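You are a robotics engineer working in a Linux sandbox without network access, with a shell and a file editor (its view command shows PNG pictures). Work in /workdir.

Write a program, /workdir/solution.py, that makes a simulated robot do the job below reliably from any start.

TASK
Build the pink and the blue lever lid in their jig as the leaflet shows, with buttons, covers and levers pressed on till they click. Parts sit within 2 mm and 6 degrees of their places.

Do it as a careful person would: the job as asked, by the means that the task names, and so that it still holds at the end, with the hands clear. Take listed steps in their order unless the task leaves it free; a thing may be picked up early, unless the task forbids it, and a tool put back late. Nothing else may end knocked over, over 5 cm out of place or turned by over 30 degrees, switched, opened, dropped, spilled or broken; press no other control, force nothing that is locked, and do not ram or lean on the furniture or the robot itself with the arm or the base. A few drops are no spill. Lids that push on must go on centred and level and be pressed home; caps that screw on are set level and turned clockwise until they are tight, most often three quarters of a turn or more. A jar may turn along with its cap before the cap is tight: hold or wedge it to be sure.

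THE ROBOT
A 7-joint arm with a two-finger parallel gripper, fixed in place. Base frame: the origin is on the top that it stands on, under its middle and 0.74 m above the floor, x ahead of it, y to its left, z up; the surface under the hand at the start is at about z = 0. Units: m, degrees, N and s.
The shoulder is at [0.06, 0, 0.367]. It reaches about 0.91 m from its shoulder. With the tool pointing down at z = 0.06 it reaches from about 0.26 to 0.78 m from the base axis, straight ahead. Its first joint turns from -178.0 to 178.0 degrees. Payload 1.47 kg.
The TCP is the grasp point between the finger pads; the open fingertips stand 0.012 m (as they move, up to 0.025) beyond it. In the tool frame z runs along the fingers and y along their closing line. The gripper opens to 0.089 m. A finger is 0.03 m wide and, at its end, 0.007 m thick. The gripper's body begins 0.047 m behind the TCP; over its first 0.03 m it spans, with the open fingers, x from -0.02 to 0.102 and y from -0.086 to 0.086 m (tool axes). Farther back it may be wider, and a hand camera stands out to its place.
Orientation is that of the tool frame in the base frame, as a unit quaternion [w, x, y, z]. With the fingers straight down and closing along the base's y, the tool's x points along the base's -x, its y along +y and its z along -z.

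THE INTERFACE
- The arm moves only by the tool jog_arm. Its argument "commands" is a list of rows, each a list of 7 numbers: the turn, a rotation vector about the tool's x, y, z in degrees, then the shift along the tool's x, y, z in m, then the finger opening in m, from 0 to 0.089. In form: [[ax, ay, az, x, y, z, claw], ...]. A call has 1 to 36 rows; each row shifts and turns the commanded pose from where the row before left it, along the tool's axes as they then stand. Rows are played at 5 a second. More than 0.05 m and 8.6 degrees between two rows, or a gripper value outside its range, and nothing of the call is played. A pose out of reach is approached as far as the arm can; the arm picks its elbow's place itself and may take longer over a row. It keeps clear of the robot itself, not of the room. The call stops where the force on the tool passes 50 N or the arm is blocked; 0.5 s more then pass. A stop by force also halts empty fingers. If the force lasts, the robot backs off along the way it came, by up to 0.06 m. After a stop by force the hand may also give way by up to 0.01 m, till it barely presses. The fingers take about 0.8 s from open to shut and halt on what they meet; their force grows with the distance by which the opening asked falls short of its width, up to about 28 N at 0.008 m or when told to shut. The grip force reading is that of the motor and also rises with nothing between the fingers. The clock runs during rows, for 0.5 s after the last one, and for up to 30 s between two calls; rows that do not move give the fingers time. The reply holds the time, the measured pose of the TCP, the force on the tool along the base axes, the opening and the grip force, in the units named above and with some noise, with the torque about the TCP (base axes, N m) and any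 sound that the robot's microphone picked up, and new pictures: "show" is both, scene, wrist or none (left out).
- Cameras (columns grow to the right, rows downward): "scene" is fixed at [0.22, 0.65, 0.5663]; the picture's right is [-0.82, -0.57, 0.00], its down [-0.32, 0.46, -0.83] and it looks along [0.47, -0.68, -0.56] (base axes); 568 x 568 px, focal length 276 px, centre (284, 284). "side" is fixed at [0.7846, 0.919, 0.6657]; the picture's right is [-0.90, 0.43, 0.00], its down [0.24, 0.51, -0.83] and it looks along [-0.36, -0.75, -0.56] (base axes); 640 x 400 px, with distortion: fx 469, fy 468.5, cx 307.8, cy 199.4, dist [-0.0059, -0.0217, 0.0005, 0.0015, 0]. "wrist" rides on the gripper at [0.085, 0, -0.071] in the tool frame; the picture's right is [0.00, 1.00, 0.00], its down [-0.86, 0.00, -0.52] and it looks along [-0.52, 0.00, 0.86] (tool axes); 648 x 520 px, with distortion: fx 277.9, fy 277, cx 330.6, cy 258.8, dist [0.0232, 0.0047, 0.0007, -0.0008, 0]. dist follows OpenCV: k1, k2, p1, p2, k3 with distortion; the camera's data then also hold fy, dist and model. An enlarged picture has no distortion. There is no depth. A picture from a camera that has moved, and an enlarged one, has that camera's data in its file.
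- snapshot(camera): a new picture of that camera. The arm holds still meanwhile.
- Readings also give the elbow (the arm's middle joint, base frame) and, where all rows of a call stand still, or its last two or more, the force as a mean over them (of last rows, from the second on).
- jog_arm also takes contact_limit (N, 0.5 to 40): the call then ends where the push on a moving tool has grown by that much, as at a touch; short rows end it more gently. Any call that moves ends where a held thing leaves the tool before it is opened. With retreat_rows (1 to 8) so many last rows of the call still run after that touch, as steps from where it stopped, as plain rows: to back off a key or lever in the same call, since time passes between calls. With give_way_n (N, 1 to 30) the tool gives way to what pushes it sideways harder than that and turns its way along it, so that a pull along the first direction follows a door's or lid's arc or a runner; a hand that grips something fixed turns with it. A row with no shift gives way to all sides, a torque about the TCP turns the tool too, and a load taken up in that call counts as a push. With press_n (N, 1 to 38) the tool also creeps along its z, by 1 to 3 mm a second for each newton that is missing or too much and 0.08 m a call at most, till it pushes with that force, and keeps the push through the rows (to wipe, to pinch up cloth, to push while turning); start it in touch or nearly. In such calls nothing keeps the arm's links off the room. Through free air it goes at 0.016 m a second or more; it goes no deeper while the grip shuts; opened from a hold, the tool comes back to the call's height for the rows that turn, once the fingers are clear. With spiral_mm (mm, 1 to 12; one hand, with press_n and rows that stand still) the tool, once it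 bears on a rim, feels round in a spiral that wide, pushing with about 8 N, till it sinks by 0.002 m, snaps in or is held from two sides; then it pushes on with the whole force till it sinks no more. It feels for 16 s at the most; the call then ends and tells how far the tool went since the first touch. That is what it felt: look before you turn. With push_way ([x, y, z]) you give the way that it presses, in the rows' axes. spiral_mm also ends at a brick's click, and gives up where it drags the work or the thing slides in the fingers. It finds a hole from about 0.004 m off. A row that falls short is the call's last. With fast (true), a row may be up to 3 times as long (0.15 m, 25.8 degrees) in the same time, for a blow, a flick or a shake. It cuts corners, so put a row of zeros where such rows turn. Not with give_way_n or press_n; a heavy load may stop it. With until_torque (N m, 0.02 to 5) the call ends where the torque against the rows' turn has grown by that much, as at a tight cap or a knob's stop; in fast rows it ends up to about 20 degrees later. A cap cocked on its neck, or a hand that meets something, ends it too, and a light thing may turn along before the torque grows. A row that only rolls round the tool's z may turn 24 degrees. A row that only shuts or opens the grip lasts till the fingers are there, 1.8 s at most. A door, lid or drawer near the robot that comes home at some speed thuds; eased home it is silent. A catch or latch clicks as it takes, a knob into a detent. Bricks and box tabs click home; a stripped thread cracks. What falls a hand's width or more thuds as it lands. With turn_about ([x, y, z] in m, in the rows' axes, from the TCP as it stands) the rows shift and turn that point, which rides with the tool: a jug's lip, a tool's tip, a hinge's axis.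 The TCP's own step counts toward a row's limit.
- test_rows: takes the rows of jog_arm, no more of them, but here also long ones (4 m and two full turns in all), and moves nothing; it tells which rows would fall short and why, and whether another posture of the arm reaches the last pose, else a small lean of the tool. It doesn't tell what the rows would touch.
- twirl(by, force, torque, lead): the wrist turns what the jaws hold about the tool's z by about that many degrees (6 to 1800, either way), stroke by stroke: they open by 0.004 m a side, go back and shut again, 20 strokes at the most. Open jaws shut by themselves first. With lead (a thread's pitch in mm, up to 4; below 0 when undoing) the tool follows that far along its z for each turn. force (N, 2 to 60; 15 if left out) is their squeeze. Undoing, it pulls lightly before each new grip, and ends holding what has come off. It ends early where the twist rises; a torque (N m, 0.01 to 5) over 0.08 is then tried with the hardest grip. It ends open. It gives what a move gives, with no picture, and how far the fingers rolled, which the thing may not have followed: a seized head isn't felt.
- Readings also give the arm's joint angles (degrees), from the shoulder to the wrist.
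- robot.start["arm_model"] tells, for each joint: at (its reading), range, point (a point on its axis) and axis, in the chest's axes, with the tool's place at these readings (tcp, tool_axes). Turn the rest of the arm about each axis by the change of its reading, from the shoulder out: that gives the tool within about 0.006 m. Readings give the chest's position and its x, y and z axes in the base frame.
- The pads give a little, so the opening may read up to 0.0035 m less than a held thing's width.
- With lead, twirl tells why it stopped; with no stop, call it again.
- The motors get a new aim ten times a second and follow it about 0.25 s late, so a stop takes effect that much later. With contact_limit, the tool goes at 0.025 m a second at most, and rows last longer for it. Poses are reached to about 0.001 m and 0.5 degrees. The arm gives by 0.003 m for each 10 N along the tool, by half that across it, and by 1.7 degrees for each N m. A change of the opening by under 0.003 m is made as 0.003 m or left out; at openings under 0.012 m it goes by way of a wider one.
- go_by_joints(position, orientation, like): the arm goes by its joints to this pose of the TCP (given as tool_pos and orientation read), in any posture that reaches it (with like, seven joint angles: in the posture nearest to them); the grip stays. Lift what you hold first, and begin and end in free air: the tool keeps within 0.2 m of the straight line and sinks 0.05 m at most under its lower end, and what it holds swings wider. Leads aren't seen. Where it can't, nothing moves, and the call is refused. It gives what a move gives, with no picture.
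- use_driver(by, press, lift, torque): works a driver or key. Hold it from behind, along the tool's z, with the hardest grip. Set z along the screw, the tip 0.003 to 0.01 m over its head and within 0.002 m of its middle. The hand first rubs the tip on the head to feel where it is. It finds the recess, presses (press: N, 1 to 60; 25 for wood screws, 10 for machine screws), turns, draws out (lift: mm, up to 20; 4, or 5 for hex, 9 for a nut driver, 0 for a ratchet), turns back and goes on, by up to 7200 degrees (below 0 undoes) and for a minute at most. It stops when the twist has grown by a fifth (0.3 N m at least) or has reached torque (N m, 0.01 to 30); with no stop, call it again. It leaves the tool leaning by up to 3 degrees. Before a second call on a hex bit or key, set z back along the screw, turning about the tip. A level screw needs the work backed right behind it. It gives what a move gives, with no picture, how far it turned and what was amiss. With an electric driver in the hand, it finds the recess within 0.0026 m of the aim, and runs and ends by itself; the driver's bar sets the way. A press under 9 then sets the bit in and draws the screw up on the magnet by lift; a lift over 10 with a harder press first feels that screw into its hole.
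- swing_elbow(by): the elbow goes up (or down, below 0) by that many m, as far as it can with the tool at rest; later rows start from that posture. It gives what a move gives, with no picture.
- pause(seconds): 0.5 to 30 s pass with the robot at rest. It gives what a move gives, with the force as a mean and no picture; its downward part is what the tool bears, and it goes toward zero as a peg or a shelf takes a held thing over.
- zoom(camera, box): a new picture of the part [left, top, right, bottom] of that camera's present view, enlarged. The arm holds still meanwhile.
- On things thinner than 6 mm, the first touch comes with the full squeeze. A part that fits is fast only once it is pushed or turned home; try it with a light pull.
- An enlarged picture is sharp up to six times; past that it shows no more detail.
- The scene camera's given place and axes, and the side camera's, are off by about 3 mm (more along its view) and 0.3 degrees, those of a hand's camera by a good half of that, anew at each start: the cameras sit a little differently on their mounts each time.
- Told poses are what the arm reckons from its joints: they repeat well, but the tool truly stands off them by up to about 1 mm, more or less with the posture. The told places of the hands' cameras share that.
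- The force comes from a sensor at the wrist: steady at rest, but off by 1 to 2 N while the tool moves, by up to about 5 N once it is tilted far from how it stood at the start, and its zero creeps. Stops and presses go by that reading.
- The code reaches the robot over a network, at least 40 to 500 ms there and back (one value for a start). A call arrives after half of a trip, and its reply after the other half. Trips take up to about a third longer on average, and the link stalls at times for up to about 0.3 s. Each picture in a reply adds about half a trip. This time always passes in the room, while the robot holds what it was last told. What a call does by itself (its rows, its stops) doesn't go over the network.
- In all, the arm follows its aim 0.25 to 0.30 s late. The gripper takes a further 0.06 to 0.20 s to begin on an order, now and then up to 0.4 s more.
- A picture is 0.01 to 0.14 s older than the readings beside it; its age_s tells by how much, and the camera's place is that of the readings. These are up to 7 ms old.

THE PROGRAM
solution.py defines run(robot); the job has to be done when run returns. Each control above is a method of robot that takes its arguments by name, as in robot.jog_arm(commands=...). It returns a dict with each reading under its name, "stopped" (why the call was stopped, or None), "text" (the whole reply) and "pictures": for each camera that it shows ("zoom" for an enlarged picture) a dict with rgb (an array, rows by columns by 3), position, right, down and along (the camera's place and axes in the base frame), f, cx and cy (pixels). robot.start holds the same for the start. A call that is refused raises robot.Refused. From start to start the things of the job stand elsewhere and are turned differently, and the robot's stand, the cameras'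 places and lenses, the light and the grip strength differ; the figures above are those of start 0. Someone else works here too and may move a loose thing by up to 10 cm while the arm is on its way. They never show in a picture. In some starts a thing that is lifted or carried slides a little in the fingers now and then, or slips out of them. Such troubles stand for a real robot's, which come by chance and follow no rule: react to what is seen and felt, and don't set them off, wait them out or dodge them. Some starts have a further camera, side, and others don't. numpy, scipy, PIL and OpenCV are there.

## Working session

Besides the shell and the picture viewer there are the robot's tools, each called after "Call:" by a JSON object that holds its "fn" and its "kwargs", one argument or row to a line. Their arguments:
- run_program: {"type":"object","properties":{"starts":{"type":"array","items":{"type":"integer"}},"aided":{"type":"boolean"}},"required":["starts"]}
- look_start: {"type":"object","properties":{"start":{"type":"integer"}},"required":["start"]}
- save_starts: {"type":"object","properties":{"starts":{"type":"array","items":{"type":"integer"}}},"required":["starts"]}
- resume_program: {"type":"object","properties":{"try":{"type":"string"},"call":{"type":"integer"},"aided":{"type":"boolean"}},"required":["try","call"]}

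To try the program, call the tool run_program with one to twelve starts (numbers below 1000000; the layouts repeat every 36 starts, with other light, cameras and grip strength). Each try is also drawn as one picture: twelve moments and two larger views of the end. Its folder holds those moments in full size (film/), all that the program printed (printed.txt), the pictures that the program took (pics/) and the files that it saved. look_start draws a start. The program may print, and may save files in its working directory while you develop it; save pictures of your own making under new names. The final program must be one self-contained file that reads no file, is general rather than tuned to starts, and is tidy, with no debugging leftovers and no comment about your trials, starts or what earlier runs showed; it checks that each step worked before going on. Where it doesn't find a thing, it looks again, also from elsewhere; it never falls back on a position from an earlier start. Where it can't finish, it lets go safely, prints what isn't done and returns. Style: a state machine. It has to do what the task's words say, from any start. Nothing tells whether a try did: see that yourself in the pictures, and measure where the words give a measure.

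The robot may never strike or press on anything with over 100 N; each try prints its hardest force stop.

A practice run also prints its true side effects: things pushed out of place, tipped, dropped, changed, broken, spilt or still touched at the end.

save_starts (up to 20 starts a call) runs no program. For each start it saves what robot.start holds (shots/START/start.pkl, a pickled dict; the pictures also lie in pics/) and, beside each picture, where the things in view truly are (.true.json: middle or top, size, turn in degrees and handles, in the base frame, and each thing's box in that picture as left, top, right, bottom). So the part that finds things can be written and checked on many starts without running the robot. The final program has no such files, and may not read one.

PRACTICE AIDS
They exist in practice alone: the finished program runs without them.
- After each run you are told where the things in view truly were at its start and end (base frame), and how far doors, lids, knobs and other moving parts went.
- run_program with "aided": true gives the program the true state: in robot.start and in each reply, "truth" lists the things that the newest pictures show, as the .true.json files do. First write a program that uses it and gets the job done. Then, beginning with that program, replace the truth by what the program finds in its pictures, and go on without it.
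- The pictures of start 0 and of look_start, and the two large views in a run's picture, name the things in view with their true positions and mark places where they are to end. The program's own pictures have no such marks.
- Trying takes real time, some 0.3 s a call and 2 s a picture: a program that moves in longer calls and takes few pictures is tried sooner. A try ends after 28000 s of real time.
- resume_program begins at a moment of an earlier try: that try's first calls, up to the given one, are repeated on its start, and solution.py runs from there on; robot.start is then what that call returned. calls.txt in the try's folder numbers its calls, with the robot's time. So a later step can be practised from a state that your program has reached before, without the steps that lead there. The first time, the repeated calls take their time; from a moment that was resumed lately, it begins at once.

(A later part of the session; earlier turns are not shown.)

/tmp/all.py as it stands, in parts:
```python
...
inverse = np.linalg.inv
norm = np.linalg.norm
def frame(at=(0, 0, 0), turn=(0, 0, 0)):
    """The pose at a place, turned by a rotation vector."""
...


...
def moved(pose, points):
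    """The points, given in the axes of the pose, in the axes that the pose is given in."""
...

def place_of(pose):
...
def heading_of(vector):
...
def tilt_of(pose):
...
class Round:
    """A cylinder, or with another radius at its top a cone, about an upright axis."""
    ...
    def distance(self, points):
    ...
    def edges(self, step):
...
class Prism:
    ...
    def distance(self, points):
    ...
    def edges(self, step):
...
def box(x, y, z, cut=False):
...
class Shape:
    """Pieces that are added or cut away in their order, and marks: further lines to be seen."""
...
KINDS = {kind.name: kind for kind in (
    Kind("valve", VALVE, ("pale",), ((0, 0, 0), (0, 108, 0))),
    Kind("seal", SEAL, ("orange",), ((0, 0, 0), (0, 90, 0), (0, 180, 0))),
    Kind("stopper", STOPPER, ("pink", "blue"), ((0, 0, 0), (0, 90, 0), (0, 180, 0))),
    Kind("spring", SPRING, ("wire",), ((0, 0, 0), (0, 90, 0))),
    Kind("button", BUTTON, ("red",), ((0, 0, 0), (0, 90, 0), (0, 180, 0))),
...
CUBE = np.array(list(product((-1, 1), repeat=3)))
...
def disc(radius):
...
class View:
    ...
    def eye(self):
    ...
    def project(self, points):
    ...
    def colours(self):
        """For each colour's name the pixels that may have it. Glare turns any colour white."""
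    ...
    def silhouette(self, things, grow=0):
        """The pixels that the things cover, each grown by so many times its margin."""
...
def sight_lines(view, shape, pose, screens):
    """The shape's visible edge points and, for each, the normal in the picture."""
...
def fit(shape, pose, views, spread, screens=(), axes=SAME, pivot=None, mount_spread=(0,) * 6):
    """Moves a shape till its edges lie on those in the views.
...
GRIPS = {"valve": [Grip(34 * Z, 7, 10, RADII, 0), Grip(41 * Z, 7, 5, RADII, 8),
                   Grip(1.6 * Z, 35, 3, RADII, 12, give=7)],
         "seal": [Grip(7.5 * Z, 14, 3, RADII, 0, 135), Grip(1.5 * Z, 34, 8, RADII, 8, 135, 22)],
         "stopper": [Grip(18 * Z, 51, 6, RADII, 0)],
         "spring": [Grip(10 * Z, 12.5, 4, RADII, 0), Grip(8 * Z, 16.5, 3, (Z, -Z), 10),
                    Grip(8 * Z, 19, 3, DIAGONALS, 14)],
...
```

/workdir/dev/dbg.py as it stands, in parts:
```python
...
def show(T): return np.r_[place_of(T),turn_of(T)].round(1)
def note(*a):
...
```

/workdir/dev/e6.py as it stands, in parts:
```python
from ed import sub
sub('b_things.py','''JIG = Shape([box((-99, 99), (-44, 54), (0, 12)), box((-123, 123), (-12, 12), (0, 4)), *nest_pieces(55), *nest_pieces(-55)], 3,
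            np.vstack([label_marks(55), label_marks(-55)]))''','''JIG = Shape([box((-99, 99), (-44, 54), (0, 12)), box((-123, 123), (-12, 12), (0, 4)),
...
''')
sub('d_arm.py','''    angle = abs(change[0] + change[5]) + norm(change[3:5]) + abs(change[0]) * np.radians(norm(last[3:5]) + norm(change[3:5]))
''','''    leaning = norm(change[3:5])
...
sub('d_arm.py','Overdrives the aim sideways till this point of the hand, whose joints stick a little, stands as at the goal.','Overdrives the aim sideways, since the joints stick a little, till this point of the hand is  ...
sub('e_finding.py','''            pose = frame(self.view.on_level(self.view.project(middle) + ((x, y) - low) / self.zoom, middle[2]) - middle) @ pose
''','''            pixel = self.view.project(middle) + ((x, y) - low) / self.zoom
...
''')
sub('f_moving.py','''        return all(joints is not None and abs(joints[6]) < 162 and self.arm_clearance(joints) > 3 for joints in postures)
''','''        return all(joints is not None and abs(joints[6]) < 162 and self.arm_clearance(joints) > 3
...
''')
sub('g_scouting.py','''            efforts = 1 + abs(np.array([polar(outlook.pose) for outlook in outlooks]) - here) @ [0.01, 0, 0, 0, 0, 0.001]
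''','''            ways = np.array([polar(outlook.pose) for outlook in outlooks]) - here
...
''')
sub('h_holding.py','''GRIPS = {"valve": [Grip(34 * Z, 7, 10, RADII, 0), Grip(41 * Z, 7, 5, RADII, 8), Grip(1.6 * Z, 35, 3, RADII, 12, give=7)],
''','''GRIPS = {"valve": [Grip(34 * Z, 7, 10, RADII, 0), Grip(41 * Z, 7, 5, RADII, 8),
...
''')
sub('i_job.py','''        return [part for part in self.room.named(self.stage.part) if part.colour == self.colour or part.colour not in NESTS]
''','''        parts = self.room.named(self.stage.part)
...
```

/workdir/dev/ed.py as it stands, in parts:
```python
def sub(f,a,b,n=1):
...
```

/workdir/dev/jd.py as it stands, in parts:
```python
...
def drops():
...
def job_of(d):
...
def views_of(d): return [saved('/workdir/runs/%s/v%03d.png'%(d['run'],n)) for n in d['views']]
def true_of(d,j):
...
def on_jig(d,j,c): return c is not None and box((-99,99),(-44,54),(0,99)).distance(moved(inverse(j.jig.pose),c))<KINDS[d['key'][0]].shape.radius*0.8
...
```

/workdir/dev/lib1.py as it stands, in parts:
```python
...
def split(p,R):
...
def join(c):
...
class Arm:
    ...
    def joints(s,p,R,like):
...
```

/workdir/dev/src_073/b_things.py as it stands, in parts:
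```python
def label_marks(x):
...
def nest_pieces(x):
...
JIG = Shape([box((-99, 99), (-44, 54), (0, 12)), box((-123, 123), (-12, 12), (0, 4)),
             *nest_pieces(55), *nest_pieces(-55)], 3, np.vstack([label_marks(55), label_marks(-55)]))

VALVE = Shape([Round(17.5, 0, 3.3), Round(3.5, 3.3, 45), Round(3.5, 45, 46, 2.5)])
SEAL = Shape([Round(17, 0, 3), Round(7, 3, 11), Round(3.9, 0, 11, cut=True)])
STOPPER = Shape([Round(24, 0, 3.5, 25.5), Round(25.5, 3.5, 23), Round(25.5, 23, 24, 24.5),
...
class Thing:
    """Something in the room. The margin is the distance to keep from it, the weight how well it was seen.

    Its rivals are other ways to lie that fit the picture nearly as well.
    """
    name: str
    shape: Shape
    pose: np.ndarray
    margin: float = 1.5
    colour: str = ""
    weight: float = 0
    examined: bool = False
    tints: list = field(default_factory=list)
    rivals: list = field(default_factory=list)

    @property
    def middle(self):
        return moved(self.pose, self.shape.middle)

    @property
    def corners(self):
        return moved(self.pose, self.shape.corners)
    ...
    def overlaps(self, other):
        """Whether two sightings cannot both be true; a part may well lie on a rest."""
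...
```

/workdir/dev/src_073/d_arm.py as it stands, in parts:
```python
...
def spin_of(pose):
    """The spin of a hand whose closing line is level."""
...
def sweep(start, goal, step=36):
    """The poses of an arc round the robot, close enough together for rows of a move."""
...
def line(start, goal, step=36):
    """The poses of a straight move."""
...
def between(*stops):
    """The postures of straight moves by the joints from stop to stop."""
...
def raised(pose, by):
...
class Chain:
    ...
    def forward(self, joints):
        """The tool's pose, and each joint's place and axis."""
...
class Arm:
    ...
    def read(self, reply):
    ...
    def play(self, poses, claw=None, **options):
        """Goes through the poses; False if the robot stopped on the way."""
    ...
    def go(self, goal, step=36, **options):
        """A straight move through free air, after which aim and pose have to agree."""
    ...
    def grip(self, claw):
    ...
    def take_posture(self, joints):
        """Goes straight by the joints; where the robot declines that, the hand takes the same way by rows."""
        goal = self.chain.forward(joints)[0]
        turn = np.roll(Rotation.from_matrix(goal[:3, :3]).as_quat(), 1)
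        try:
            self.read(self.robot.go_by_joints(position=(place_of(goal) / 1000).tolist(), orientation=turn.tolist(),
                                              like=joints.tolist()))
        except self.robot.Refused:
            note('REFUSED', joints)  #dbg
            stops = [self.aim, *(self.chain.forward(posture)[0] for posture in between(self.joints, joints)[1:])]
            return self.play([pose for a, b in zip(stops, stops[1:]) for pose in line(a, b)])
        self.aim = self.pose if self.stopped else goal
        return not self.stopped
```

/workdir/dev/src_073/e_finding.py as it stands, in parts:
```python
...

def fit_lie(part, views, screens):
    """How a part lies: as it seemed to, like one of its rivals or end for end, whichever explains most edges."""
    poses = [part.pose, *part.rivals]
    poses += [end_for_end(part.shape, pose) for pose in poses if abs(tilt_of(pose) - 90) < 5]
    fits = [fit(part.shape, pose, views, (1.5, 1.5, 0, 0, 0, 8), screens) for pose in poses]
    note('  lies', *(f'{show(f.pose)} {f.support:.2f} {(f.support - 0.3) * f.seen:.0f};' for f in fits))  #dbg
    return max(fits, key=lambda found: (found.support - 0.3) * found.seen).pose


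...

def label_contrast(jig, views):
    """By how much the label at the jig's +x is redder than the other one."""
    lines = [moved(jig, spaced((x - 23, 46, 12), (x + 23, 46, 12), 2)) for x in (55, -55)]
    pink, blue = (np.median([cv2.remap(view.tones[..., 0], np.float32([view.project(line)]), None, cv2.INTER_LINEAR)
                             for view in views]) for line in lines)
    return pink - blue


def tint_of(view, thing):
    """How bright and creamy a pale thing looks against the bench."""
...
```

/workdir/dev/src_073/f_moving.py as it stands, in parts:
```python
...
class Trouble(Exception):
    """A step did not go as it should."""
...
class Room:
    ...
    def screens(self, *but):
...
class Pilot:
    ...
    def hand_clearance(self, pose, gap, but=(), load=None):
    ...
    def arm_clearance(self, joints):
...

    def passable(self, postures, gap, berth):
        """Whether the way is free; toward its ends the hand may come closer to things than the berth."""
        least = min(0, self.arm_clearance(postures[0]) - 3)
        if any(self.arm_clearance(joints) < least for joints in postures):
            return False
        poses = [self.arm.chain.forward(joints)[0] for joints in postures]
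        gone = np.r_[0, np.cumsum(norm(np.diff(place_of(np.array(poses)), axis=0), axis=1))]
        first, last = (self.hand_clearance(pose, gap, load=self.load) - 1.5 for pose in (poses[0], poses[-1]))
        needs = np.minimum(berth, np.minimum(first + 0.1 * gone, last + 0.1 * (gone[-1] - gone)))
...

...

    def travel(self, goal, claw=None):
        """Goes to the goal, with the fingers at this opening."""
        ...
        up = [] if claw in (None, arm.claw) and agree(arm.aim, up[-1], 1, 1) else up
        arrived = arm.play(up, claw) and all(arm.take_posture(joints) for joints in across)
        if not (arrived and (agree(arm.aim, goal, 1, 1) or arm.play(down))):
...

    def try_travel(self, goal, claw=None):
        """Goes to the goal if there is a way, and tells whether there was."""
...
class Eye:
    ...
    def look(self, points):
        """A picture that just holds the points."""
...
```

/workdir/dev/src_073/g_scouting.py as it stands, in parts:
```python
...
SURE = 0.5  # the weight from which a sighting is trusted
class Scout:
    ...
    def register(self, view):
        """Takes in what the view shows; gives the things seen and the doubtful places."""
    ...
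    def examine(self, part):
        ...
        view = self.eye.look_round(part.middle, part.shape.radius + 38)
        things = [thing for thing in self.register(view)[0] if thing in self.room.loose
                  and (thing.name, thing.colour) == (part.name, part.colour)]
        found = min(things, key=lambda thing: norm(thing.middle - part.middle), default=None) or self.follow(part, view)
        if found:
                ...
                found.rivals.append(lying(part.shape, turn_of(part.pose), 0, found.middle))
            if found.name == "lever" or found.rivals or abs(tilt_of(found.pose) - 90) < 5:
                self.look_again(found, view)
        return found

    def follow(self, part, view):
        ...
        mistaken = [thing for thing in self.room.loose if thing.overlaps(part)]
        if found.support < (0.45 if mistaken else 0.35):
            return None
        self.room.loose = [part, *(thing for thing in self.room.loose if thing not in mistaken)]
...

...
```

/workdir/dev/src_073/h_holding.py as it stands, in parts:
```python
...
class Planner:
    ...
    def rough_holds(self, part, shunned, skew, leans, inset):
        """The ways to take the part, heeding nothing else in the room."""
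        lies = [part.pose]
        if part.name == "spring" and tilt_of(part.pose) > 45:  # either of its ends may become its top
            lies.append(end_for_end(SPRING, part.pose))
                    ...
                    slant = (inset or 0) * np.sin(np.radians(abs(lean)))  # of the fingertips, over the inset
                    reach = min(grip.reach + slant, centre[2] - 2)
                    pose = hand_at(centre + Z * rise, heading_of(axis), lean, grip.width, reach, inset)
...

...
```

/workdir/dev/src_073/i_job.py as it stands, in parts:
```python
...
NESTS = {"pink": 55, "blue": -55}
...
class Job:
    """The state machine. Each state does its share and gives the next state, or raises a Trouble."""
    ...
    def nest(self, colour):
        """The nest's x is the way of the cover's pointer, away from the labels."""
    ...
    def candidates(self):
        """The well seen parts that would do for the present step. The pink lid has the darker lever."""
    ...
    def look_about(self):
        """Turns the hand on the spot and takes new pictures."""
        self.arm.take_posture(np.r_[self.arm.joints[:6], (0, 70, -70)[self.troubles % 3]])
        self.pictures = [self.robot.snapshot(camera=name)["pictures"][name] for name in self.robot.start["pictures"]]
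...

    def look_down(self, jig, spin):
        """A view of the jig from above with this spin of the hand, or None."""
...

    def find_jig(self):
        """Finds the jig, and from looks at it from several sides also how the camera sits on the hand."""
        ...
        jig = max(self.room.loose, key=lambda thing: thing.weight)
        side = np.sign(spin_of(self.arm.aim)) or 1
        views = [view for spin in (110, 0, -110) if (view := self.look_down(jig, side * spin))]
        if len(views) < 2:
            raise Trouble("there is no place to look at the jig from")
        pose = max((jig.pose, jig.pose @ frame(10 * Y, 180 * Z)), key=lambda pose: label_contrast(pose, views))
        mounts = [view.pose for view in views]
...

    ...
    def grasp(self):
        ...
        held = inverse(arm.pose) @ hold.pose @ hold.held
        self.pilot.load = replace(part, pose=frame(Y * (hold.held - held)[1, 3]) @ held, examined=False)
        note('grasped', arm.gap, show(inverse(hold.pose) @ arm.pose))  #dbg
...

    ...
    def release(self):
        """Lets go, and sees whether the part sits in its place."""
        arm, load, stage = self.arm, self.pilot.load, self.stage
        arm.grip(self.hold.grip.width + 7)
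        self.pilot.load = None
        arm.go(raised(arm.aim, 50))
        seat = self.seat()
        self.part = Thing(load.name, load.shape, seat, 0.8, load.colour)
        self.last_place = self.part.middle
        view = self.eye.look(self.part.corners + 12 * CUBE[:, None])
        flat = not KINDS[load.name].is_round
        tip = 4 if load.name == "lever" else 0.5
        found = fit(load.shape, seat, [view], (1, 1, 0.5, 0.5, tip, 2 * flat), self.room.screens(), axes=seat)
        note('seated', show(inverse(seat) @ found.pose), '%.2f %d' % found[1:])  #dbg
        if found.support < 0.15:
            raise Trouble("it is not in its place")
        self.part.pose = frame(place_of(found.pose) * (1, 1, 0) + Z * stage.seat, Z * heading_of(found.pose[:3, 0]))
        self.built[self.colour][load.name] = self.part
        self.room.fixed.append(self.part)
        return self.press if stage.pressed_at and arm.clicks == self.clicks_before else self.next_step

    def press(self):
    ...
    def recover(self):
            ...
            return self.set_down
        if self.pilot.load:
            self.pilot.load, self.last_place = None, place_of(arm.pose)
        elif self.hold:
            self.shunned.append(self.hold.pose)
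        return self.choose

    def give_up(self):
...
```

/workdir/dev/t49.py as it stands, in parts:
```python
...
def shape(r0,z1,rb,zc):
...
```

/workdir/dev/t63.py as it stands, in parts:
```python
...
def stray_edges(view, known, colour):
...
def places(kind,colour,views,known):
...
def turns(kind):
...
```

```bash
cd /workdir/dev; cat > t64.py <<'EOF'
from t63 import *
def one(d):
    j=job_of(d); c,tilt=true_of(d,j); kind=KINDS[d['key'][0]]
    on=on_jig(d,j,c)
    views=views_of(d); colour=d['key'][1] if d['key'][1] in kind.colours else kind.colours[0]
    known=[j.jig]+[t for t in j.room.fixed if t.name in GRIPS]+[t for t in j.room.loose if norm(t.middle-j.jig.middle)<170]
    t=time.time(); p,s=places(kind,colour,views,known)[0]
    core=kind.shape.edges[:,:3].mean(0)
    sp=2+kind.shape.radius/8
    fits=[fit(kind.shape,frame(p)@T@frame(-core),views,(sp,sp,7,12,12,12)) for T in turns(kind)]
    merit=lambda f:(f.support-0.25)*f.seen
    fits=[fit(kind.shape,f.pose,views,(2,2,3,6,6,6),known) for f in sorted(fits,key=merit)[-6:]]
    b=max(fits,key=merit); m=moved(b.pose,kind.shape.middle)
    loc=moved(inverse(j.jig.pose),m)
    return ' '.join(map(str,[d['run'][-1],*d['key'],tilt,'ON' if on else '--','%.2f'%s,(m-c).round() if c is not None else None,'tilt %.0f sup %.2f seen %.0f'%(tilt_of(b.pose),b.support,b.seen),loc.round(),'%.0fs'%(time.time()-t)]))
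if __name__=='__main__':
  with Pool(2) as p:
    for r in sorted(p.map(one,list(drops()),1),key=lambda r:(r.split()[4],r.split()[1])): print(r)
EOF
time python3 t64.py | sed -e 's/  */ /g' -e 's/\[ /[/g' -e 's/\. / /g' -e 's/\.\]/]/g'
```

```text
2 button pink 90 -- 0.10 [44 -155 4] tilt 12 sup 0.00 seen 0 [35 -6 11] 6s
3 button blue 90 -- 0.13 [217 50 48] tilt 1 sup 0.53 seen 271 [55 0 55] 6s
4 button pink 90 -- 0.10 [51 -189 18] tilt 81 sup 0.55 seen 120 [49 -29 25] 7s
4 button blue 180 -- 0.13 [-140 94 24] tilt 16 sup 0.19 seen 93 [63 17 30] 7s
5 button pink None -- 0.11 None tilt 84 sup 0.27 seen 343 [59 24 43] 8s
2 cover pink 180 -- 0.17 [46 -23 71] tilt 87 sup 0.21 seen 1196 [-38 71 85] 14s
2 cover blue 0 -- 0.06 [136 -67 6] tilt 166 sup 0.31 seen 898 [-58 1 20] 16s
3 cover pink 180 -- 0.08 [-213 -28 5] tilt 172 sup 0.33 seen 916 [59 -1 19] 16s
3 cover blue 90 -- 0.05 [-70 249 -18] tilt 164 sup 0.42 seen 226 [-57 1 10] 15s
4 cover pink 90 -- 0.07 [-106 -1896 743] tilt 175 sup 0.23 seen 1558 [59 5 32] 19s
5 cover pink 12 -- 0.20 [0 0 0] tilt 12 sup 0.61 seen 1730 [-23 -73 20] 17s
5 cover blue 180 -- 0.10 [27 -47 70] tilt 87 sup 0.18 seen 1170 [43 72 84] 15s
2 lever pink 174 -- 0.12 [11 10 39] tilt 19 sup 0.30 seen 580 [-115 24 45] 10s
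2 lever blue 174 -- 0.04 [227 -52 2] tilt 179 sup 0.55 seen 276 [40 -37 8] 12s
3 lever pink 174 -- 0.09 [4 26 36] tilt 95 sup 0.26 seen 416 [-133 -3 42] 11s
3 lever blue 90 -- 0.04 [-85 -219 4] tilt 177 sup 0.22 seen 356 [-27 22 12] 13s
0 seal pink None -- 0.18 None tilt 177 sup 0.67 seen 582 [-2 33 18] 8s
2 seal blue None -- 0.20 None tilt 178 sup 0.62 seen 576 [118 27 5] 7s
3 seal pink 151 -- 0.16 [4 -5 20] tilt 117 sup 0.31 seen 338 [-94 86 28] 5s
4 seal blue None -- 0.02 None tilt 125 sup 0.37 seen 45 [124 -19 86] 3s
5 seal blue None -- 0.15 None tilt 139 sup 0.16 seen 579 [62 -71 25] 8s
6 seal pink 180 -- 0.14 [22 1 28] tilt 167 sup 0.15 seen 578 [-52 82 34] 8s
6 seal blue 180 -- 0.03 [212 -82 16] tilt 1 sup 0.59 seen 674 [56 -1 22] 8s
2 spring blue 90 -- 0.10 [93 -123 33] tilt 90 sup 0.24 seen 301 [-64 -10 39] 7s
3 spring pink 0 -- 0.11 [82 98 28] tilt 74 sup 0.20 seen 182 [-53 -16 36] 7s
4 spring pink 90 -- 0.07 [-58 125 33] tilt 88 sup 0.29 seen 298 [-59 29 39] 6s
4 spring blue 90 -- 0.08 [-40 203 30] tilt 100 sup 0.28 seen 284 [-58 28 36] 6s
5 spring blue 90 -- 0.11 [62 -338 26] tilt 89 sup 0.34 seen 215 [-47 -18 32] 7s
1 stopper pink 130 -- 0.05 [937 51 731] tilt 18 sup 0.39 seen 1032 [55 1 18] 11s
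2 stopper pink 180 -- 0.04 [49 -65 62] tilt 93 sup 0.18 seen 1184 [26 69 74] 10s
2 stopper blue 180 -- 0.21 [36 -22 39] tilt 92 sup 0.19 seen 1222 [-9 68 51] 10s
3 stopper pink 0 -- 0.04 [192 -242 2] tilt 7 sup 0.53 seen 344 [-131 -86 14] 7s
4 stopper pink 0 -- 0.02 [134 122 -0] tilt 92 sup 0.38 seen 714 [48 -32 12] 10s
4 stopper blue None -- 0.14 None tilt 69 sup 0.12 seen 1008 [-5 80 70] 10s
5 stopper pink 180 -- 0.07 [-36 29 71] tilt 89 sup 0.13 seen 636 [52 -73 83] 9s
5 stopper blue 0 -- 0.10 [-49 -35 70] tilt 49 sup 0.28 seen 260 [122 -29 82] 5s
6 stopper pink 90 -- 0.02 [718 -803 726] tilt 92 sup 0.44 seen 678 [49 -32 12] 11s
0 valve blue 109 -- 0.04 [-55 120 52] tilt 115 sup 0.16 seen 777 [11 1 63] 9s
1 valve blue 109 -- 0.06 [-19 -27 54] tilt 87 sup 0.20 seen 220 [141 -18 65] 3s
2 valve blue 0 -- 0.17 [-6 -16 19] tilt 135 sup 0.22 seen 284 [112 53 42] 6s
3 valve blue 109 -- 0.05 [-129 -96 7] tilt 35 sup 0.38 seen 231 [-129 -85 18] 4s
4 valve pink 109 -- 0.09 [21 -29 31] tilt 156 sup 0.13 seen 520 [-14 88 42] 8s
5 valve pink 109 -- 0.05 [-44 -168 -17] tilt 129 sup 0.54 seen 86 [-16 15 -6] 8s
5 valve blue 109 -- 0.12 [1 0 1] tilt 109 sup 0.67 seen 754 [-24 -94 11] 8s
7 valve pink 109 -- 0.10 [-22 29 17] tilt 167 sup 0.17 seen 537 [40 -66 28] 9s
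7 valve blue 109 -- 0.14 [29 -19 25] tilt 166 sup 0.11 seen 522 [-23 73 36] 4s
2 button blue 0 ON 0.38 [1 -0 0] tilt 0 sup 0.62 seen 319 [-5 -21 18] 6s
3 button pink 90 ON 0.32 [-0 0 -1] tilt 90 sup 0.44 seen 362 [-12 -10 18] 7s
5 button blue 0 ON 0.20 [0 1 2] tilt 3 sup 0.61 seen 335 [37 51 20] 8s
5 lever pink 8 ON 0.14 [1 -0 1] tilt 10 sup 0.51 seen 879 [-8 45 16] 14s
5 lever blue 0 ON 0.11 [-18 6 1] tilt 3 sup 0.43 seen 796 [38 70 73] 14s
1 seal pink 0 ON 0.29 [-0 -1 0] tilt 1 sup 0.66 seen 813 [7 46 18] 6s
1 seal blue 107 ON 0.09 [-0 -0 0] tilt 107 sup 0.64 seen 616 [54 -10 35] 7s
2 seal pink 109 ON 0.15 [-0 -0 0] tilt 109 sup 0.56 seen 584 [-45 0 34] 6s
3 seal blue 30 ON 0.08 [-1 -0 -0] tilt 29 sup 0.50 seen 776 [-67 12 29] 7s
4 seal pink 180 ON 0.16 [-1 -0 -1] tilt 177 sup 0.65 seen 544 [-5 -18 17] 6s
5 seal pink 0 ON 0.32 [1 1 0] tilt 1 sup 0.54 seen 789 [-7 -27 18] 8s
2 spring pink 90 ON 0.66 [0 0 -1] tilt 97 sup 0.42 seen 325 [21 28 17] 7s
3 spring blue 0 ON 0.30 [1 -0 -1] tilt 179 sup 0.44 seen 329 [75 -40 19] 7s
5 spring pink 90 ON 0.64 [0 0 1] tilt 95 sup 0.45 seen 343 [21 -34 19] 7s
3 stopper blue 50 ON 0.29 [0 -1 -0] tilt 50 sup 0.55 seen 1040 [87 -33 38] 10s
0 valve pink 27 ON 0.17 [-0 0 0] tilt 26 sup 0.49 seen 896 [8 35 40] 9s
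1 valve pink 109 ON 0.22 [1 0 -1] tilt 108 sup 0.51 seen 734 [7 17 21] 8s
2 valve pink 0 ON 0.12 [0 0 0] tilt 0 sup 0.60 seen 830 [-40 53 35] 8s
3 valve pink 31 ON 0.15 [-0 1 1] tilt 30 sup 0.52 seen 920 [15 40 41] 8s
4 valve blue 29 ON 0.16 [1 0 0] tilt 28 sup 0.65 seen 850 [118 30 28] 8s
6 valve pink 0 ON 0.14 [0 -1 2] tilt 1 sup 0.61 seen 831 [25 49 37] 9s
6 valve blue 0 ON 0.18 [0 -0 1] tilt 0 sup 0.55 seen 734 [3 -13 36] 9s
real	4m59.414s
user	9m52.165s
sys	0m1.658s
```

```bash
cd /workdir/runs; for d in 074_start2 074_start3 074_start5; do echo == $d; grep -n 'passed its limit' $d/log.txt | grep '  t' | cut -d: -f1 | while read n; do sed -n "$((n-7)),$((n+1))p" $d/log.txt | sed -e 's/  */ /g' -e 's/\[ /[/g' -e 's/J \[[^]]*\]//' | cut -c1-150; echo; done; done
```

```text
== 074_start2
 coil [348. 143.9 -0. 0. 0. 60. ] -0.01 -0.04; [342.1 141.1 5.8 110.7 57.6 124.7] 0.27 0.27;
 t812.2 [16.1 282.3 87.1 6.2 -39.3 8.9]  F [-0.5 -0.6 0.2] g28.0 
REFUSED [42.7 53.3 -24.7 176.2 -13.6 -87.9 15. ]
 t820.1 [-8.7 323.7 109.9 -14.7 -45.2 46.7]  F [-0.5 -0.3 0.2] g28.0 
 t822.6 [19.8 280.8 86.4 3.6 -39.7 5.1]  F [-0.2 -0.9 0. ] g28.0 
REFUSED [27.7 48.7 -5.8 177.3 -4.2 -85.8 2.2]
 t830.5 [-13.8 288.1 88.4 -19.1 -39.2 53.1]  F [-0.6 -0.5 0.2] g28.0 
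 t832.6 [1.6 279.8 81.8 -10.7 -37.4 33.5]  F [-0.6 -0.7 -0.2] g34.4 stopped in row 7: the force on the tool passed its limit at 51 N (the readings are
TROUBLE a move ended early (stopped in row 7: the force on the tool passed its limit at 51 N (the readings are from after the stop); the commanded pos

== 074_start3
plan seal [277. 20.7 17. -90.7 52.4 90.7] [7. 215.4 36.3 -12.9 -5.5 113. ] open 48 cost 42.3 False
STATE grasp seal blue 469 s call 267
 t459.4 [-0.7 219.7 94.4 27.6 5.1 -79.3]  F [-0.2 0.1 0. ] g47.9 
 t462.4 [10.6 209.4 94.6 -13.5 -4.6 109.3]  F [0. 0.2 -0.2] g47.9 
 t465.7 [6.8 214.8 36. -13. -5.4 113. ]  F [0. 0. -0.2] g47.9 
 t467.2 [7. 215.7 39.9 -13. -5. 112.8]  F [-0.6 -0.3 9.1] g13.0 
grasped 13.0 [-0.9 0.3 -3.5 0.5 0.1 0.1]
 t468.1 [7. 215.9 40.7 -13. -5.2 112.8]  F [0.7 -0.5 0.9] g10.8 stopped in row 2: the force on the tool passed its limit at 50 N (the readings are fro
TROUBLE a move ended early (stopped in row 2: the force on the tool passed its limit at 50 N (the readings are from after the stop); the commanded pos

== 074_start5
 t3032.2 [5.5 199. 90.3 -10.6 12.3 40.8]  F [-3.4 -1.4 18.8] g0.0 
 t3033.4 [5.6 198.8 90.3 -10.5 12.3 40.7]  F [-4.3 -2. 22.7] g0.0 
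 t3034.6 [5.6 198.8 90.3 -10.4 12.3 40.7]  F [-4.2 -1.3 26.1] g0.0 
 t3035.7 [5.6 198.8 90.2 -10.4 12.3 40.7]  F [-4.8 -2. 30. ] g0.0 
 t3036.9 [5.6 198.8 90.1 -10.3 12.3 40.7]  F [-5.5 -2.2 37.7] g0.0 
 t3038.1 [5.6 198.7 90.1 -10.3 12.3 40.7]  F [-5.2 -1.8 40.8] g0.0 
 t3039.3 [5.6 198.7 90. -10.4 12.2 40.7]  F [-4.7 -5.8 44.6] g0.0 
 t3040.5 [5.6 199.1 90.5 -10.3 12.4 40.7]  F [0.2 -0.5 0.5] g0.0 stopped in row 1: the force on the tool passed its limit at 51 N (the readings are fr
pressed 0 force 0.7 [1.6 0.5 1.3]

 t3052.1 [5.2 200. 90.2 -10.3 12.1 41.2]  F [-3.6 -1.7 18.6] g0.0 
 t3053.3 [5.2 200. 90.1 -10.4 12.1 41. ]  F [-3.3 -5.4 22.1] g0.0 
 t3054.5 [5.2 200. 90.1 -10.3 12.1 41.1]  F [-4. -1.9 25.9] g0.0 
 t3055.7 [5.2 200. 90. -10.2 12.2 41.2]  F [-5.8 -2.9 34.1] g0.0 
 t3056.9 [5.2 200.1 90.1 -10.2 12. 41.2]  F [-5.7 -2.3 37.8] g0.0 
 t3058.1 [5.2 200.1 90.1 -10. 12. 41.2]  F [-5.6 -1.9 41.4] g0.0 
 t3059.3 [5.2 200.1 90. -10.1 11.9 41.1]  F [-5. -5.7 44.8] g0.0 
 t3060.7 [5.2 200.1 90.6 -10.2 12. 41.2]  F [-1.2 -1. 5.1] g0.0 stopped in row 1: the force on the tool passed its limit at 55 N (the readings are fro
pressed 0 force 5.3 [0.4 0.7 1.6]
```

```bash
cd /workdir/runs; grep -c REFUSED 0[4-7]*_start*/log.txt 2>/dev/null | grep -v ':0' | tr '\n' ' '; echo; n=$(grep -n 'passed its limit' 074_start2/log.txt | head -1 | cut -d: -f1); sed -n "$((n-22)),$((n))p" 074_start2/log.txt | sed -e 's/  */ /g' -e 's/\[ /[/g' | cut -c1-135
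```

```text
040_start50/log.txt:1 040_start51/log.txt:2 043_start63/log.txt:2 043_start64/log.txt:1 043_start65/log.txt:2 043_start66/log.txt:1 043_start68/log.txt:1 046_start68/log.txt:7 053_start62/log.txt:2 053_start63/log.txt:4 053_start65/log.txt:11 053_start69/log.txt:1 054_start62/log.txt:1 054_start63/log.txt:4 054_start65/log.txt:1 054_start69/log.txt:1 055_start63/log.txt:2 056_start62/log.txt:1 056_start63/log.txt:3 056_start65/log.txt:3 058_start71/log.txt:1 058_start76/log.txt:1 058_start77/log.txt:2 058_start78/log.txt:1 060_start84/log.txt:1 060_start89/log.txt:1 060_start93/log.txt:4 063_start100/log.txt:4 063_start95/log.txt:1 063_start96/log.txt:1 064_start113/log.txt:1 064_start115/log.txt:1 073_start119/log.txt:6 073_start120/log.txt:2 073_start122/log.txt:1 073_start128/log.txt:4 074_start1/log.txt:2 074_start2/log.txt:12 074_start3/log.txt:3 074_start4/log.txt:5 074_start5/log.txt:5 074_start6/log.txt:4 
STATE choose spring pink 759 s call 495
plan spring [342.1 140.9 5.8 110.7 57.6 124.7] [26.5 315.9 30.7 -1.1 -40. -1.5] open 26.5 cost 26.6 False
STATE approach spring pink 761 s call 495
 t791.7 [24.5 323.8 87.3 0.1 0.1 92. ] J [20. 8. 4. 158. -2. 13. -91.] F [0. -0.4 0.3] g28.0 
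 t794.4 [26.8 277.6 87.5 -0. -0.1 -1.8] J [33. 2. -6. 168. 1. 10. 1.] F [-0.2 -0.4 0.1] g28.0 
 t798.0 [26.7 278. 77.3 -1.1 -40.1 -1.7] J [123. 33. -66. 172. 175. 38. -131.] F [-0.3 -0.7 -0.1] g28.0 
 t799.0 [26.7 277.8 77.1 -1.1 -40. -1.7] J [123. 33. -66. 172. 175. 38. -131.] F [-0.2 -0.7 -0. ] g28.0 
 view 92
 seen spring wire [342.4 140.5 5.8 110.2 63.6 127.3] (72, 0.49, 1.0, 0.27) w4.0; doubts
 t802.1 [26.9 276.8 86.9 -0.3 -0.1 -1.9] J [97. 7. -62. 166. 31. 12. -20.] F [-0.1 -0.2 -0.1] g28.0 
 t803.8 [19.9 275. 81.5 0.3 1.6 5.1] J [52. 5. -29. 166. 14. 11. -15.] F [-0.3 -0.7 0.1] g28.0 
 t805.4 [12.5 283.9 87.7 0.1 0. 12.6] J [13. 3. -0. 166. 1. 11. -13.] F [-0.4 -0.2 0. ] g28.0 
 t808.9 [12.6 284.3 87. 8.6 -39.1 12.5] J [103. 26. -76. 173. 155. 45. -143.] F [-0.6 -0.7 0.2] g28.0 
 t809.9 [12.6 284.3 87. 8.7 -38.9 12.5] J [103. 26. -76. 173. 155. 44. -143.] F [-0.5 -0.7 0.1] g28.0 
 view 93
 coil [348. 143.9 -0. 0. 0. 60. ] -0.01 -0.04; [342.1 141.1 5.8 110.7 57.6 124.7] 0.27 0.27;
 t812.2 [16.1 282.3 87.1 6.2 -39.3 8.9] J [109. 26. -76. 173. 160. 42. -141.] F [-0.5 -0.6 0.2] g28.0 
REFUSED [42.7 53.3 -24.7 176.2 -13.6 -87.9 15. ]
 t820.1 [-8.7 323.7 109.9 -14.7 -45.2 46.7] J [115. 72. -57. 163. 160. 25. -121.] F [-0.5 -0.3 0.2] g28.0 
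 t822.6 [19.8 280.8 86.4 3.6 -39.7 5.1] J [119. 34. -73. 174. 165. 42. -130.] F [-0.2 -0.9 0. ] g28.0 
REFUSED [27.7 48.7 -5.8 177.3 -4.2 -85.8 2.2]
 t830.5 [-13.8 288.1 88.4 -19.1 -39.2 53.1] J [113. 70. -49. 163. 152. 19. -114.] F [-0.6 -0.5 0.2] g28.0 
 t832.6 [1.6 279.8 81.8 -10.7 -37.4 33.5] J [114. 52. -60. 166. 170. 24. -136.] F [-0.6 -0.7 -0.2] g34.4 stopped in row 7: the force on
```

```bash
cd /workdir/dev; python3 - <<'EOF'
from ed import sub
sub('b_things.py','''             *nest_pieces(55), *nest_pieces(-55)], 3, np.vstack([label_marks(55), label_marks(-55)]))
''','''             *nest_pieces(55), *nest_pieces(-55)], 3, np.vstack([label_marks(55), label_marks(-55)]))
LABELS_AND_SCREWS = Shape([*(box((x - 26, x + 26), (38, 54), (11.5, 12.5)) for x in (55, -55)),
                           *(Round(6, 4, 8, x=x) for x in (111, -111))])
''')
sub('b_things.py','''    Its rivals are other ways to lie that fit the picture nearly as well.
''','''    Its rivals are other ways to lie that fit the picture nearly as well. A perched part has fallen onto the jig.
''')
sub('b_things.py','''    examined: bool = False
''','''    examined: bool = False
    perched: bool = False
''')
sub('e_finding.py','''def label_contrast(jig, views):''','''def stray_edges(view, jig, known, colour):
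    """How clearly each pixel shows a sharp edge, beside this colour, that the known things do not account for."""
    scale = view.scale(jig.middle)
    explained = np.uint8(view.silhouette([*view.screens, Thing("", LABELS_AND_SCREWS, jig.pose)], 1))
    for thing in known:
        points, normals = sight_lines(view, thing.shape, thing.pose, [other for other in known if other is not thing])
        along = normals @ [[0, 1], [-1, 0]] * 0.6 * thing.shape.step * scale
        dashes = view.project(points)[:, None] + np.stack([along, -along], 1)
        cv2.polylines(explained, np.int32(dashes), False, 1, round(3.5 * scale))
    sharp = cv2.morphologyEx(norm(np.dstack(view.slopes), axis=-1), cv2.MORPH_TOPHAT, disc(1.2 * scale))
    return np.clip(sharp - 0.7, 0, 1) * (1 - explained) * cv2.dilate(np.float32(view.colours[colour]), disc(scale))


def find_perched(kind, colour, views, jig, known):
    """A part that lies on or against the jig in whatever way, or None. It is sought where the stray edges gather."""
    shape = kind.shape
    grid = moved(jig.pose, np.mgrid[-124:125:3, -68:79:3, 10:80:3].reshape(3, -1).T)
    votes = np.ones(len(grid))
    for view in views:
        blur = 0.45 * shape.radius * view.scale(jig.middle)
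        columns, rows = np.int32(view.project(grid)).clip(0, view.size - 1).T
        votes *= cv2.GaussianBlur(stray_edges(view, jig, known, colour), (0, 0), blur)[rows, columns] + 0.01
    note('  votes', votes.max() ** (1 / len(views)), moved(inverse(jig.pose), grid[votes.argmax()]))  #dbg
    if votes.max() < 0.06 ** len(views):
        return None
    if kind.is_round:
        ways = [(Y * tilt, max(1, round(12 * np.sin(np.radians(tilt))))) for tilt in range(0, 181, 30)]
    else:
        ways = [(lie, 18) for lie in kind.lies]
    poses = [frame(grid[votes.argmax()], Z * heading) @ frame(turn=turn) @ frame(-shape.edges[:, :3].mean(0))
             for turn, count in ways for heading in np.arange(count) * 360 / count]
    slack = 2 + shape.radius / 8
    rough = sorted((fit(shape, pose, views, (slack, slack, 7, 12, 12, 12)) for pose in poses), key=merit_of)
    best = max((fit(shape, found.pose, views, (2, 2, 3, 6, 6, 6), known) for found in rough[-6:]), key=merit_of)
    part = Thing(kind.name, shape, best.pose, colour=colour, weight=4, perched=True)
    note('  perched', show(inverse(jig.pose) @ best.pose), '%.0f %.2f %.0f' % (tilt_of(best.pose), *best[1:]))  #dbg
    is_new = all(norm(thing.middle - part.middle) > 6 for thing in known if thing.name == kind.name)
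    return part if is_new and best.support > 0.38 and best.seen > 5 * shape.radius * len(views) else None


def label_contrast(jig, views):''')
sub('e_finding.py','''    return max(fits, key=lambda found: (found.support - 0.3) * found.seen).pose
''','''    return max(fits, key=merit_of).pose
''')
sub('e_finding.py','''def fit_lie(part, views, screens):''','''def merit_of(found):
    """By how much a fit's edges that were found outweigh those that were not."""
    return (found.support - 0.3) * found.seen


def fit_lie(part, views, screens):''')
sub('g_scouting.py','''        things = [thing for thing in self.register(view)[0] if thing in self.room.loose
                  and (thing.name, thing.colour) == (part.name, part.colour)]
''','''        things = [] if part.perched else [thing for thing in self.register(view)[0] if thing in self.room.loose
                                          and (thing.name, thing.colour) == (part.name, part.colour)]
''')
sub('g_scouting.py','''            if found.name == "lever" or found.rivals or abs(tilt_of(found.pose) - 90) < 5:
''','''            if not found.perched and (found.name == "lever" or found.rivals or abs(tilt_of(found.pose) - 90) < 5):
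''')
sub('g_scouting.py','''        if found.support < (0.45 if mistaken else 0.35):
''','''        if found.support < (0.45 if mistaken else 0.25 if part.perched else 0.35):
''')
sub('h_holding.py','''        lies = [part.pose]
''','''        lies, floor = [part.pose], part.corners[:, 2].min() if part.perched else 0
''')
sub('h_holding.py','''centre[2] - 2)''','''centre[2] - floor - 2)''')
sub('d_arm.py','''        """Goes straight by the joints; where the robot declines that, the hand takes the same way by rows."""
''','''        """Goes straight by the joints; False if the robot stopped on the way."""
''')
sub('d_arm.py','''        try:
            self.read(self.robot.go_by_joints(position=(place_of(goal) / 1000).tolist(), orientation=turn.tolist(),
                                              like=joints.tolist()))
        except self.robot.Refused:
            note('REFUSED', joints)  #dbg
            stops = [self.aim, *(self.chain.forward(posture)[0] for posture in between(self.joints, joints)[1:])]
            return self.play([pose for a, b in zip(stops, stops[1:]) for pose in line(a, b)])
''','''        self.read(self.robot.go_by_joints(position=(place_of(goal) / 1000).tolist(), orientation=turn.tolist(),
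                                          like=joints.tolist()))
''')
sub('f_moving.py','''    def passable(self, postures, gap, berth):
        """Whether the way is free; toward its ends the hand may come closer to things than the berth."""
        least = min(0, self.arm_clearance(postures[0]) - 3)
        if any(self.arm_clearance(joints) < least for joints in postures):
            return False
        poses = [self.arm.chain.forward(joints)[0] for joints in postures]
        gone''','''    def passable(self, postures, gap, berth):
        least = min(0, self.arm_clearance(postures[0]) - 3)
        return (all(self.arm_clearance(joints) >= least for joints in postures)
                and self.is_free([self.arm.chain.forward(joints)[0] for joints in postures], gap, berth))

    def is_free(self, poses, gap, berth):
        """Whether the hand's way is free; toward its ends the hand may come closer to things than the berth."""
        gone''')
sub('f_moving.py','''    def travel(self, goal, claw=None):''','''    def cross(self, joints):
        """Takes the posture. Where the robot declines that, the hand goes there by rows, in an arc if that is free."""
        arm = self.arm
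        try:
            return arm.take_posture(joints)
        except arm.robot.Refused:
            stops = [arm.aim, *(arm.chain.forward(posture)[0] for posture in between(arm.joints, joints)[1:])]
            arc = sweep(arm.aim, stops[-1], 18)
            note('REFUSED', joints, self.is_free([arm.aim, *arc], arm.gap, 8))  #dbg
            if self.is_free([arm.aim, *arc], arm.gap, 8):
                return arm.play(arc)
            return arm.play([pose for a, b in zip(stops, stops[1:]) for pose in line(a, b)])

    def travel(self, goal, claw=None):''')
sub('f_moving.py','''all(arm.take_posture(joints) for joints in across)''','''all(self.cross(joints) for joints in across)''')
sub('i_job.py','''        self.arm.take_posture(np.r_''','''        self.pilot.cross(np.r_''')
sub('i_job.py','''    def find_jig(self):''','''    def views_of(self, jig):
        """Views of the jig from several sides."""
        side = np.sign(spin_of(self.arm.aim)) or 1
        views = [view for spin in (110, 0, -110) if (view := self.look_down(jig, side * spin))]
        if len(views) < 2:
            raise Trouble("there is no place to look at the jig from")
        return views

    def find_jig(self):''')
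sub('i_job.py','''        side = np.sign(spin_of(self.arm.aim)) or 1
        views = [view for spin in (110, 0, -110) if (view := self.look_down(jig, side * spin))]
        if len(views) < 2:
            raise Trouble("there is no place to look at the jig from")
        pose = max(''','''        views = self.views_of(jig)
        pose = max(''')
sub('i_job.py','''pose=frame(Y * (hold.held - held)[1, 3]) @ held, examined=False)''','''pose=frame(Y * (hold.held - held)[1, 3]) @ held, examined=False, perched=False)''')
sub('i_job.py','''        """Lets go, and sees whether the part sits in its place."""
        arm, load, stage = self.arm, self.pilot.load, self.stage
        arm.grip(self.hold.grip.width + 7)
        self.pilot.load = None
        arm.go(raised(arm.aim, 50))
        seat = self.seat()
        self.part = Thing(load.name, load.shape, seat, 0.8, load.colour)
        self.last_place = self.part.middle
        view = self.eye.look(self.part.corners + 12 * CUBE[:, None])
        flat = not KINDS[load.name].is_round
        tip = 4 if load.name == "lever" else 0.5
        found = fit(load.shape, seat, [view], (1, 1, 0.5, 0.5, tip, 2 * flat), self.room.screens(), axes=seat)
        note('seated', show(inverse(seat) @ found.pose), '%.2f %d' % found[1:])  #dbg
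        if found.support < 0.15:
            raise Trouble("it is not in its place")
        self.part.pose = frame(place_of(found.pose) * (1, 1, 0) + Z * stage.seat, Z * heading_of(found.pose[:3, 0]))
        self.built[self.colour][load.name] = self.part
        self.room.fixed.append(self.part)
        return self.press if stage.pressed_at and arm.clicks == self.clicks_before else self.next_step
''','''        self.arm.grip(self.hold.grip.width + 7)
        self.pilot.load = None
        self.arm.go(raised(self.arm.aim, 50))
        return self.verify

    def verify(self):
        """Sees whether the part sits in its place."""
        stage, seat, kind = self.stage, self.seat(), KINDS[self.stage.part]
        self.part = Thing(kind.name, kind.shape, seat, 0.8)
        self.last_place = self.part.middle
        view = self.eye.look(self.part.corners + 12 * CUBE[:, None])
        spread = (1, 1, 0.5, 0.5, 4 if kind.name == "lever" else 0.5, 0 if kind.is_round else 2)
        found = fit(kind.shape, seat, [view], spread, self.room.screens(), axes=seat)
        note('seated', show(inverse(seat) @ found.pose), '%.2f %d' % found[1:])  #dbg
        if found.support < 0.15:
            raise Trouble("it is not in its place")
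        self.part.pose = frame(place_of(found.pose) * (1, 1, 0) + Z * stage.seat, Z * heading_of(found.pose[:3, 0]))
        self.built[self.colour][kind.name] = self.part
        self.room.fixed.append(self.part)
        return self.press if stage.pressed_at and self.arm.clicks == self.clicks_before else self.next_step
''')
sub('i_job.py','''        if self.pilot.load:
            self.pilot.load, self.last_place = None, place_of(arm.pose)
        elif self.hold:
            self.shunned.append(self.hold.pose)
        return self.choose
''','''        slipped, self.pilot.load = self.pilot.load, None
        if slipped:
            self.last_place = place_of(arm.pose)
        elif self.hold:
            self.shunned.append(self.hold.pose)
        by_jig = JIG.distance(moved(inverse(self.jig.pose), self.last_place * (1, 1, 0))) < (70 if slipped else 30)
        if slipped and by_jig or self.troubles >= 2 and (by_jig or not self.candidates()):
            return self.search_jig
        return self.choose

    def search_jig(self):
        """Looks whether the part has fallen onto the jig, or even into its seat."""
        views, kind = self.views_of(self.jig), KINDS[self.stage.part]
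        known = [self.jig, *(part for lid in self.built.values() for part in lid.values()),
                 *(thing for thing in self.room.loose if thing.weight > SURE and thing is not self.part)]
        colour = self.colour if self.colour in kind.colours else kind.colours[0]
        part = find_perched(kind, colour, views, self.jig, known)
        if part is None:
            return self.choose
        upright = kind.name == "spring" or tilt_of(part.pose) < 10
        if upright and kind.is_round and norm(part.middle - moved(self.seat(), kind.shape.middle)) < 4:
            self.clicks_before = self.arm.clicks
            return self.verify
        part.tints = [tint_of(view, part) for view in views]
        self.room.loose = [part, *(thing for thing in self.room.loose if not thing.overlaps(part))]
        return self.choose
''')
EOF
cat > x_jigdrop.py <<'EOF'
_next_carry = Job.carry
_FL={}; _R=np.random.default_rng()
def carry(self):
    key=(self.stage.part,self.colour); _FL[key]=_FL.get(key,0)+1
    if _FL[key]>1 or self.attempts: return _next_carry(self)
    arm=self.arm; load=self.pilot.load
    for _ in range(60):
        spot=moved(self.jig.pose,np.array([_R.uniform(-95,95),_R.uniform(-40,50),0]))
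        if min(norm(spot-place_of(self.nest(c))) for c in NESTS)<44: continue
        pose=frame(spot-moved(arm.aim,load.middle)*(1,1,0))@arm.aim
        for h in (20,30,40,50,60,72):
            pose=raised(pose,h-(pose@load.pose)[2,3])
            if self.pilot.hand_clearance(pose,min(89,self.hold.grip.width+14),load=load)>2: break
        if h<(60 if key[0] in('cover','lever') else 45) and self.pilot.try_travel(pose): break
    else: return _next_carry(self)
    arm.play([arm.aim],min(89,self.hold.grip.width+14)); arm.grip(self.hold.grip.width+18); arm.go(raised(arm.aim,50)); arm.grip(0)
    self.set_downs=self.troubles=0; note('FLIPPED',*key,place_of(pose),h)
    raise Trouble('dropped on purpose')
Job.carry=carry
EOF
python3 smoke.py | wc -l; python3 build.py x_jigdrop.py; awk 'length>120 && !/#dbg/' src/*.py
```

```text
40
```

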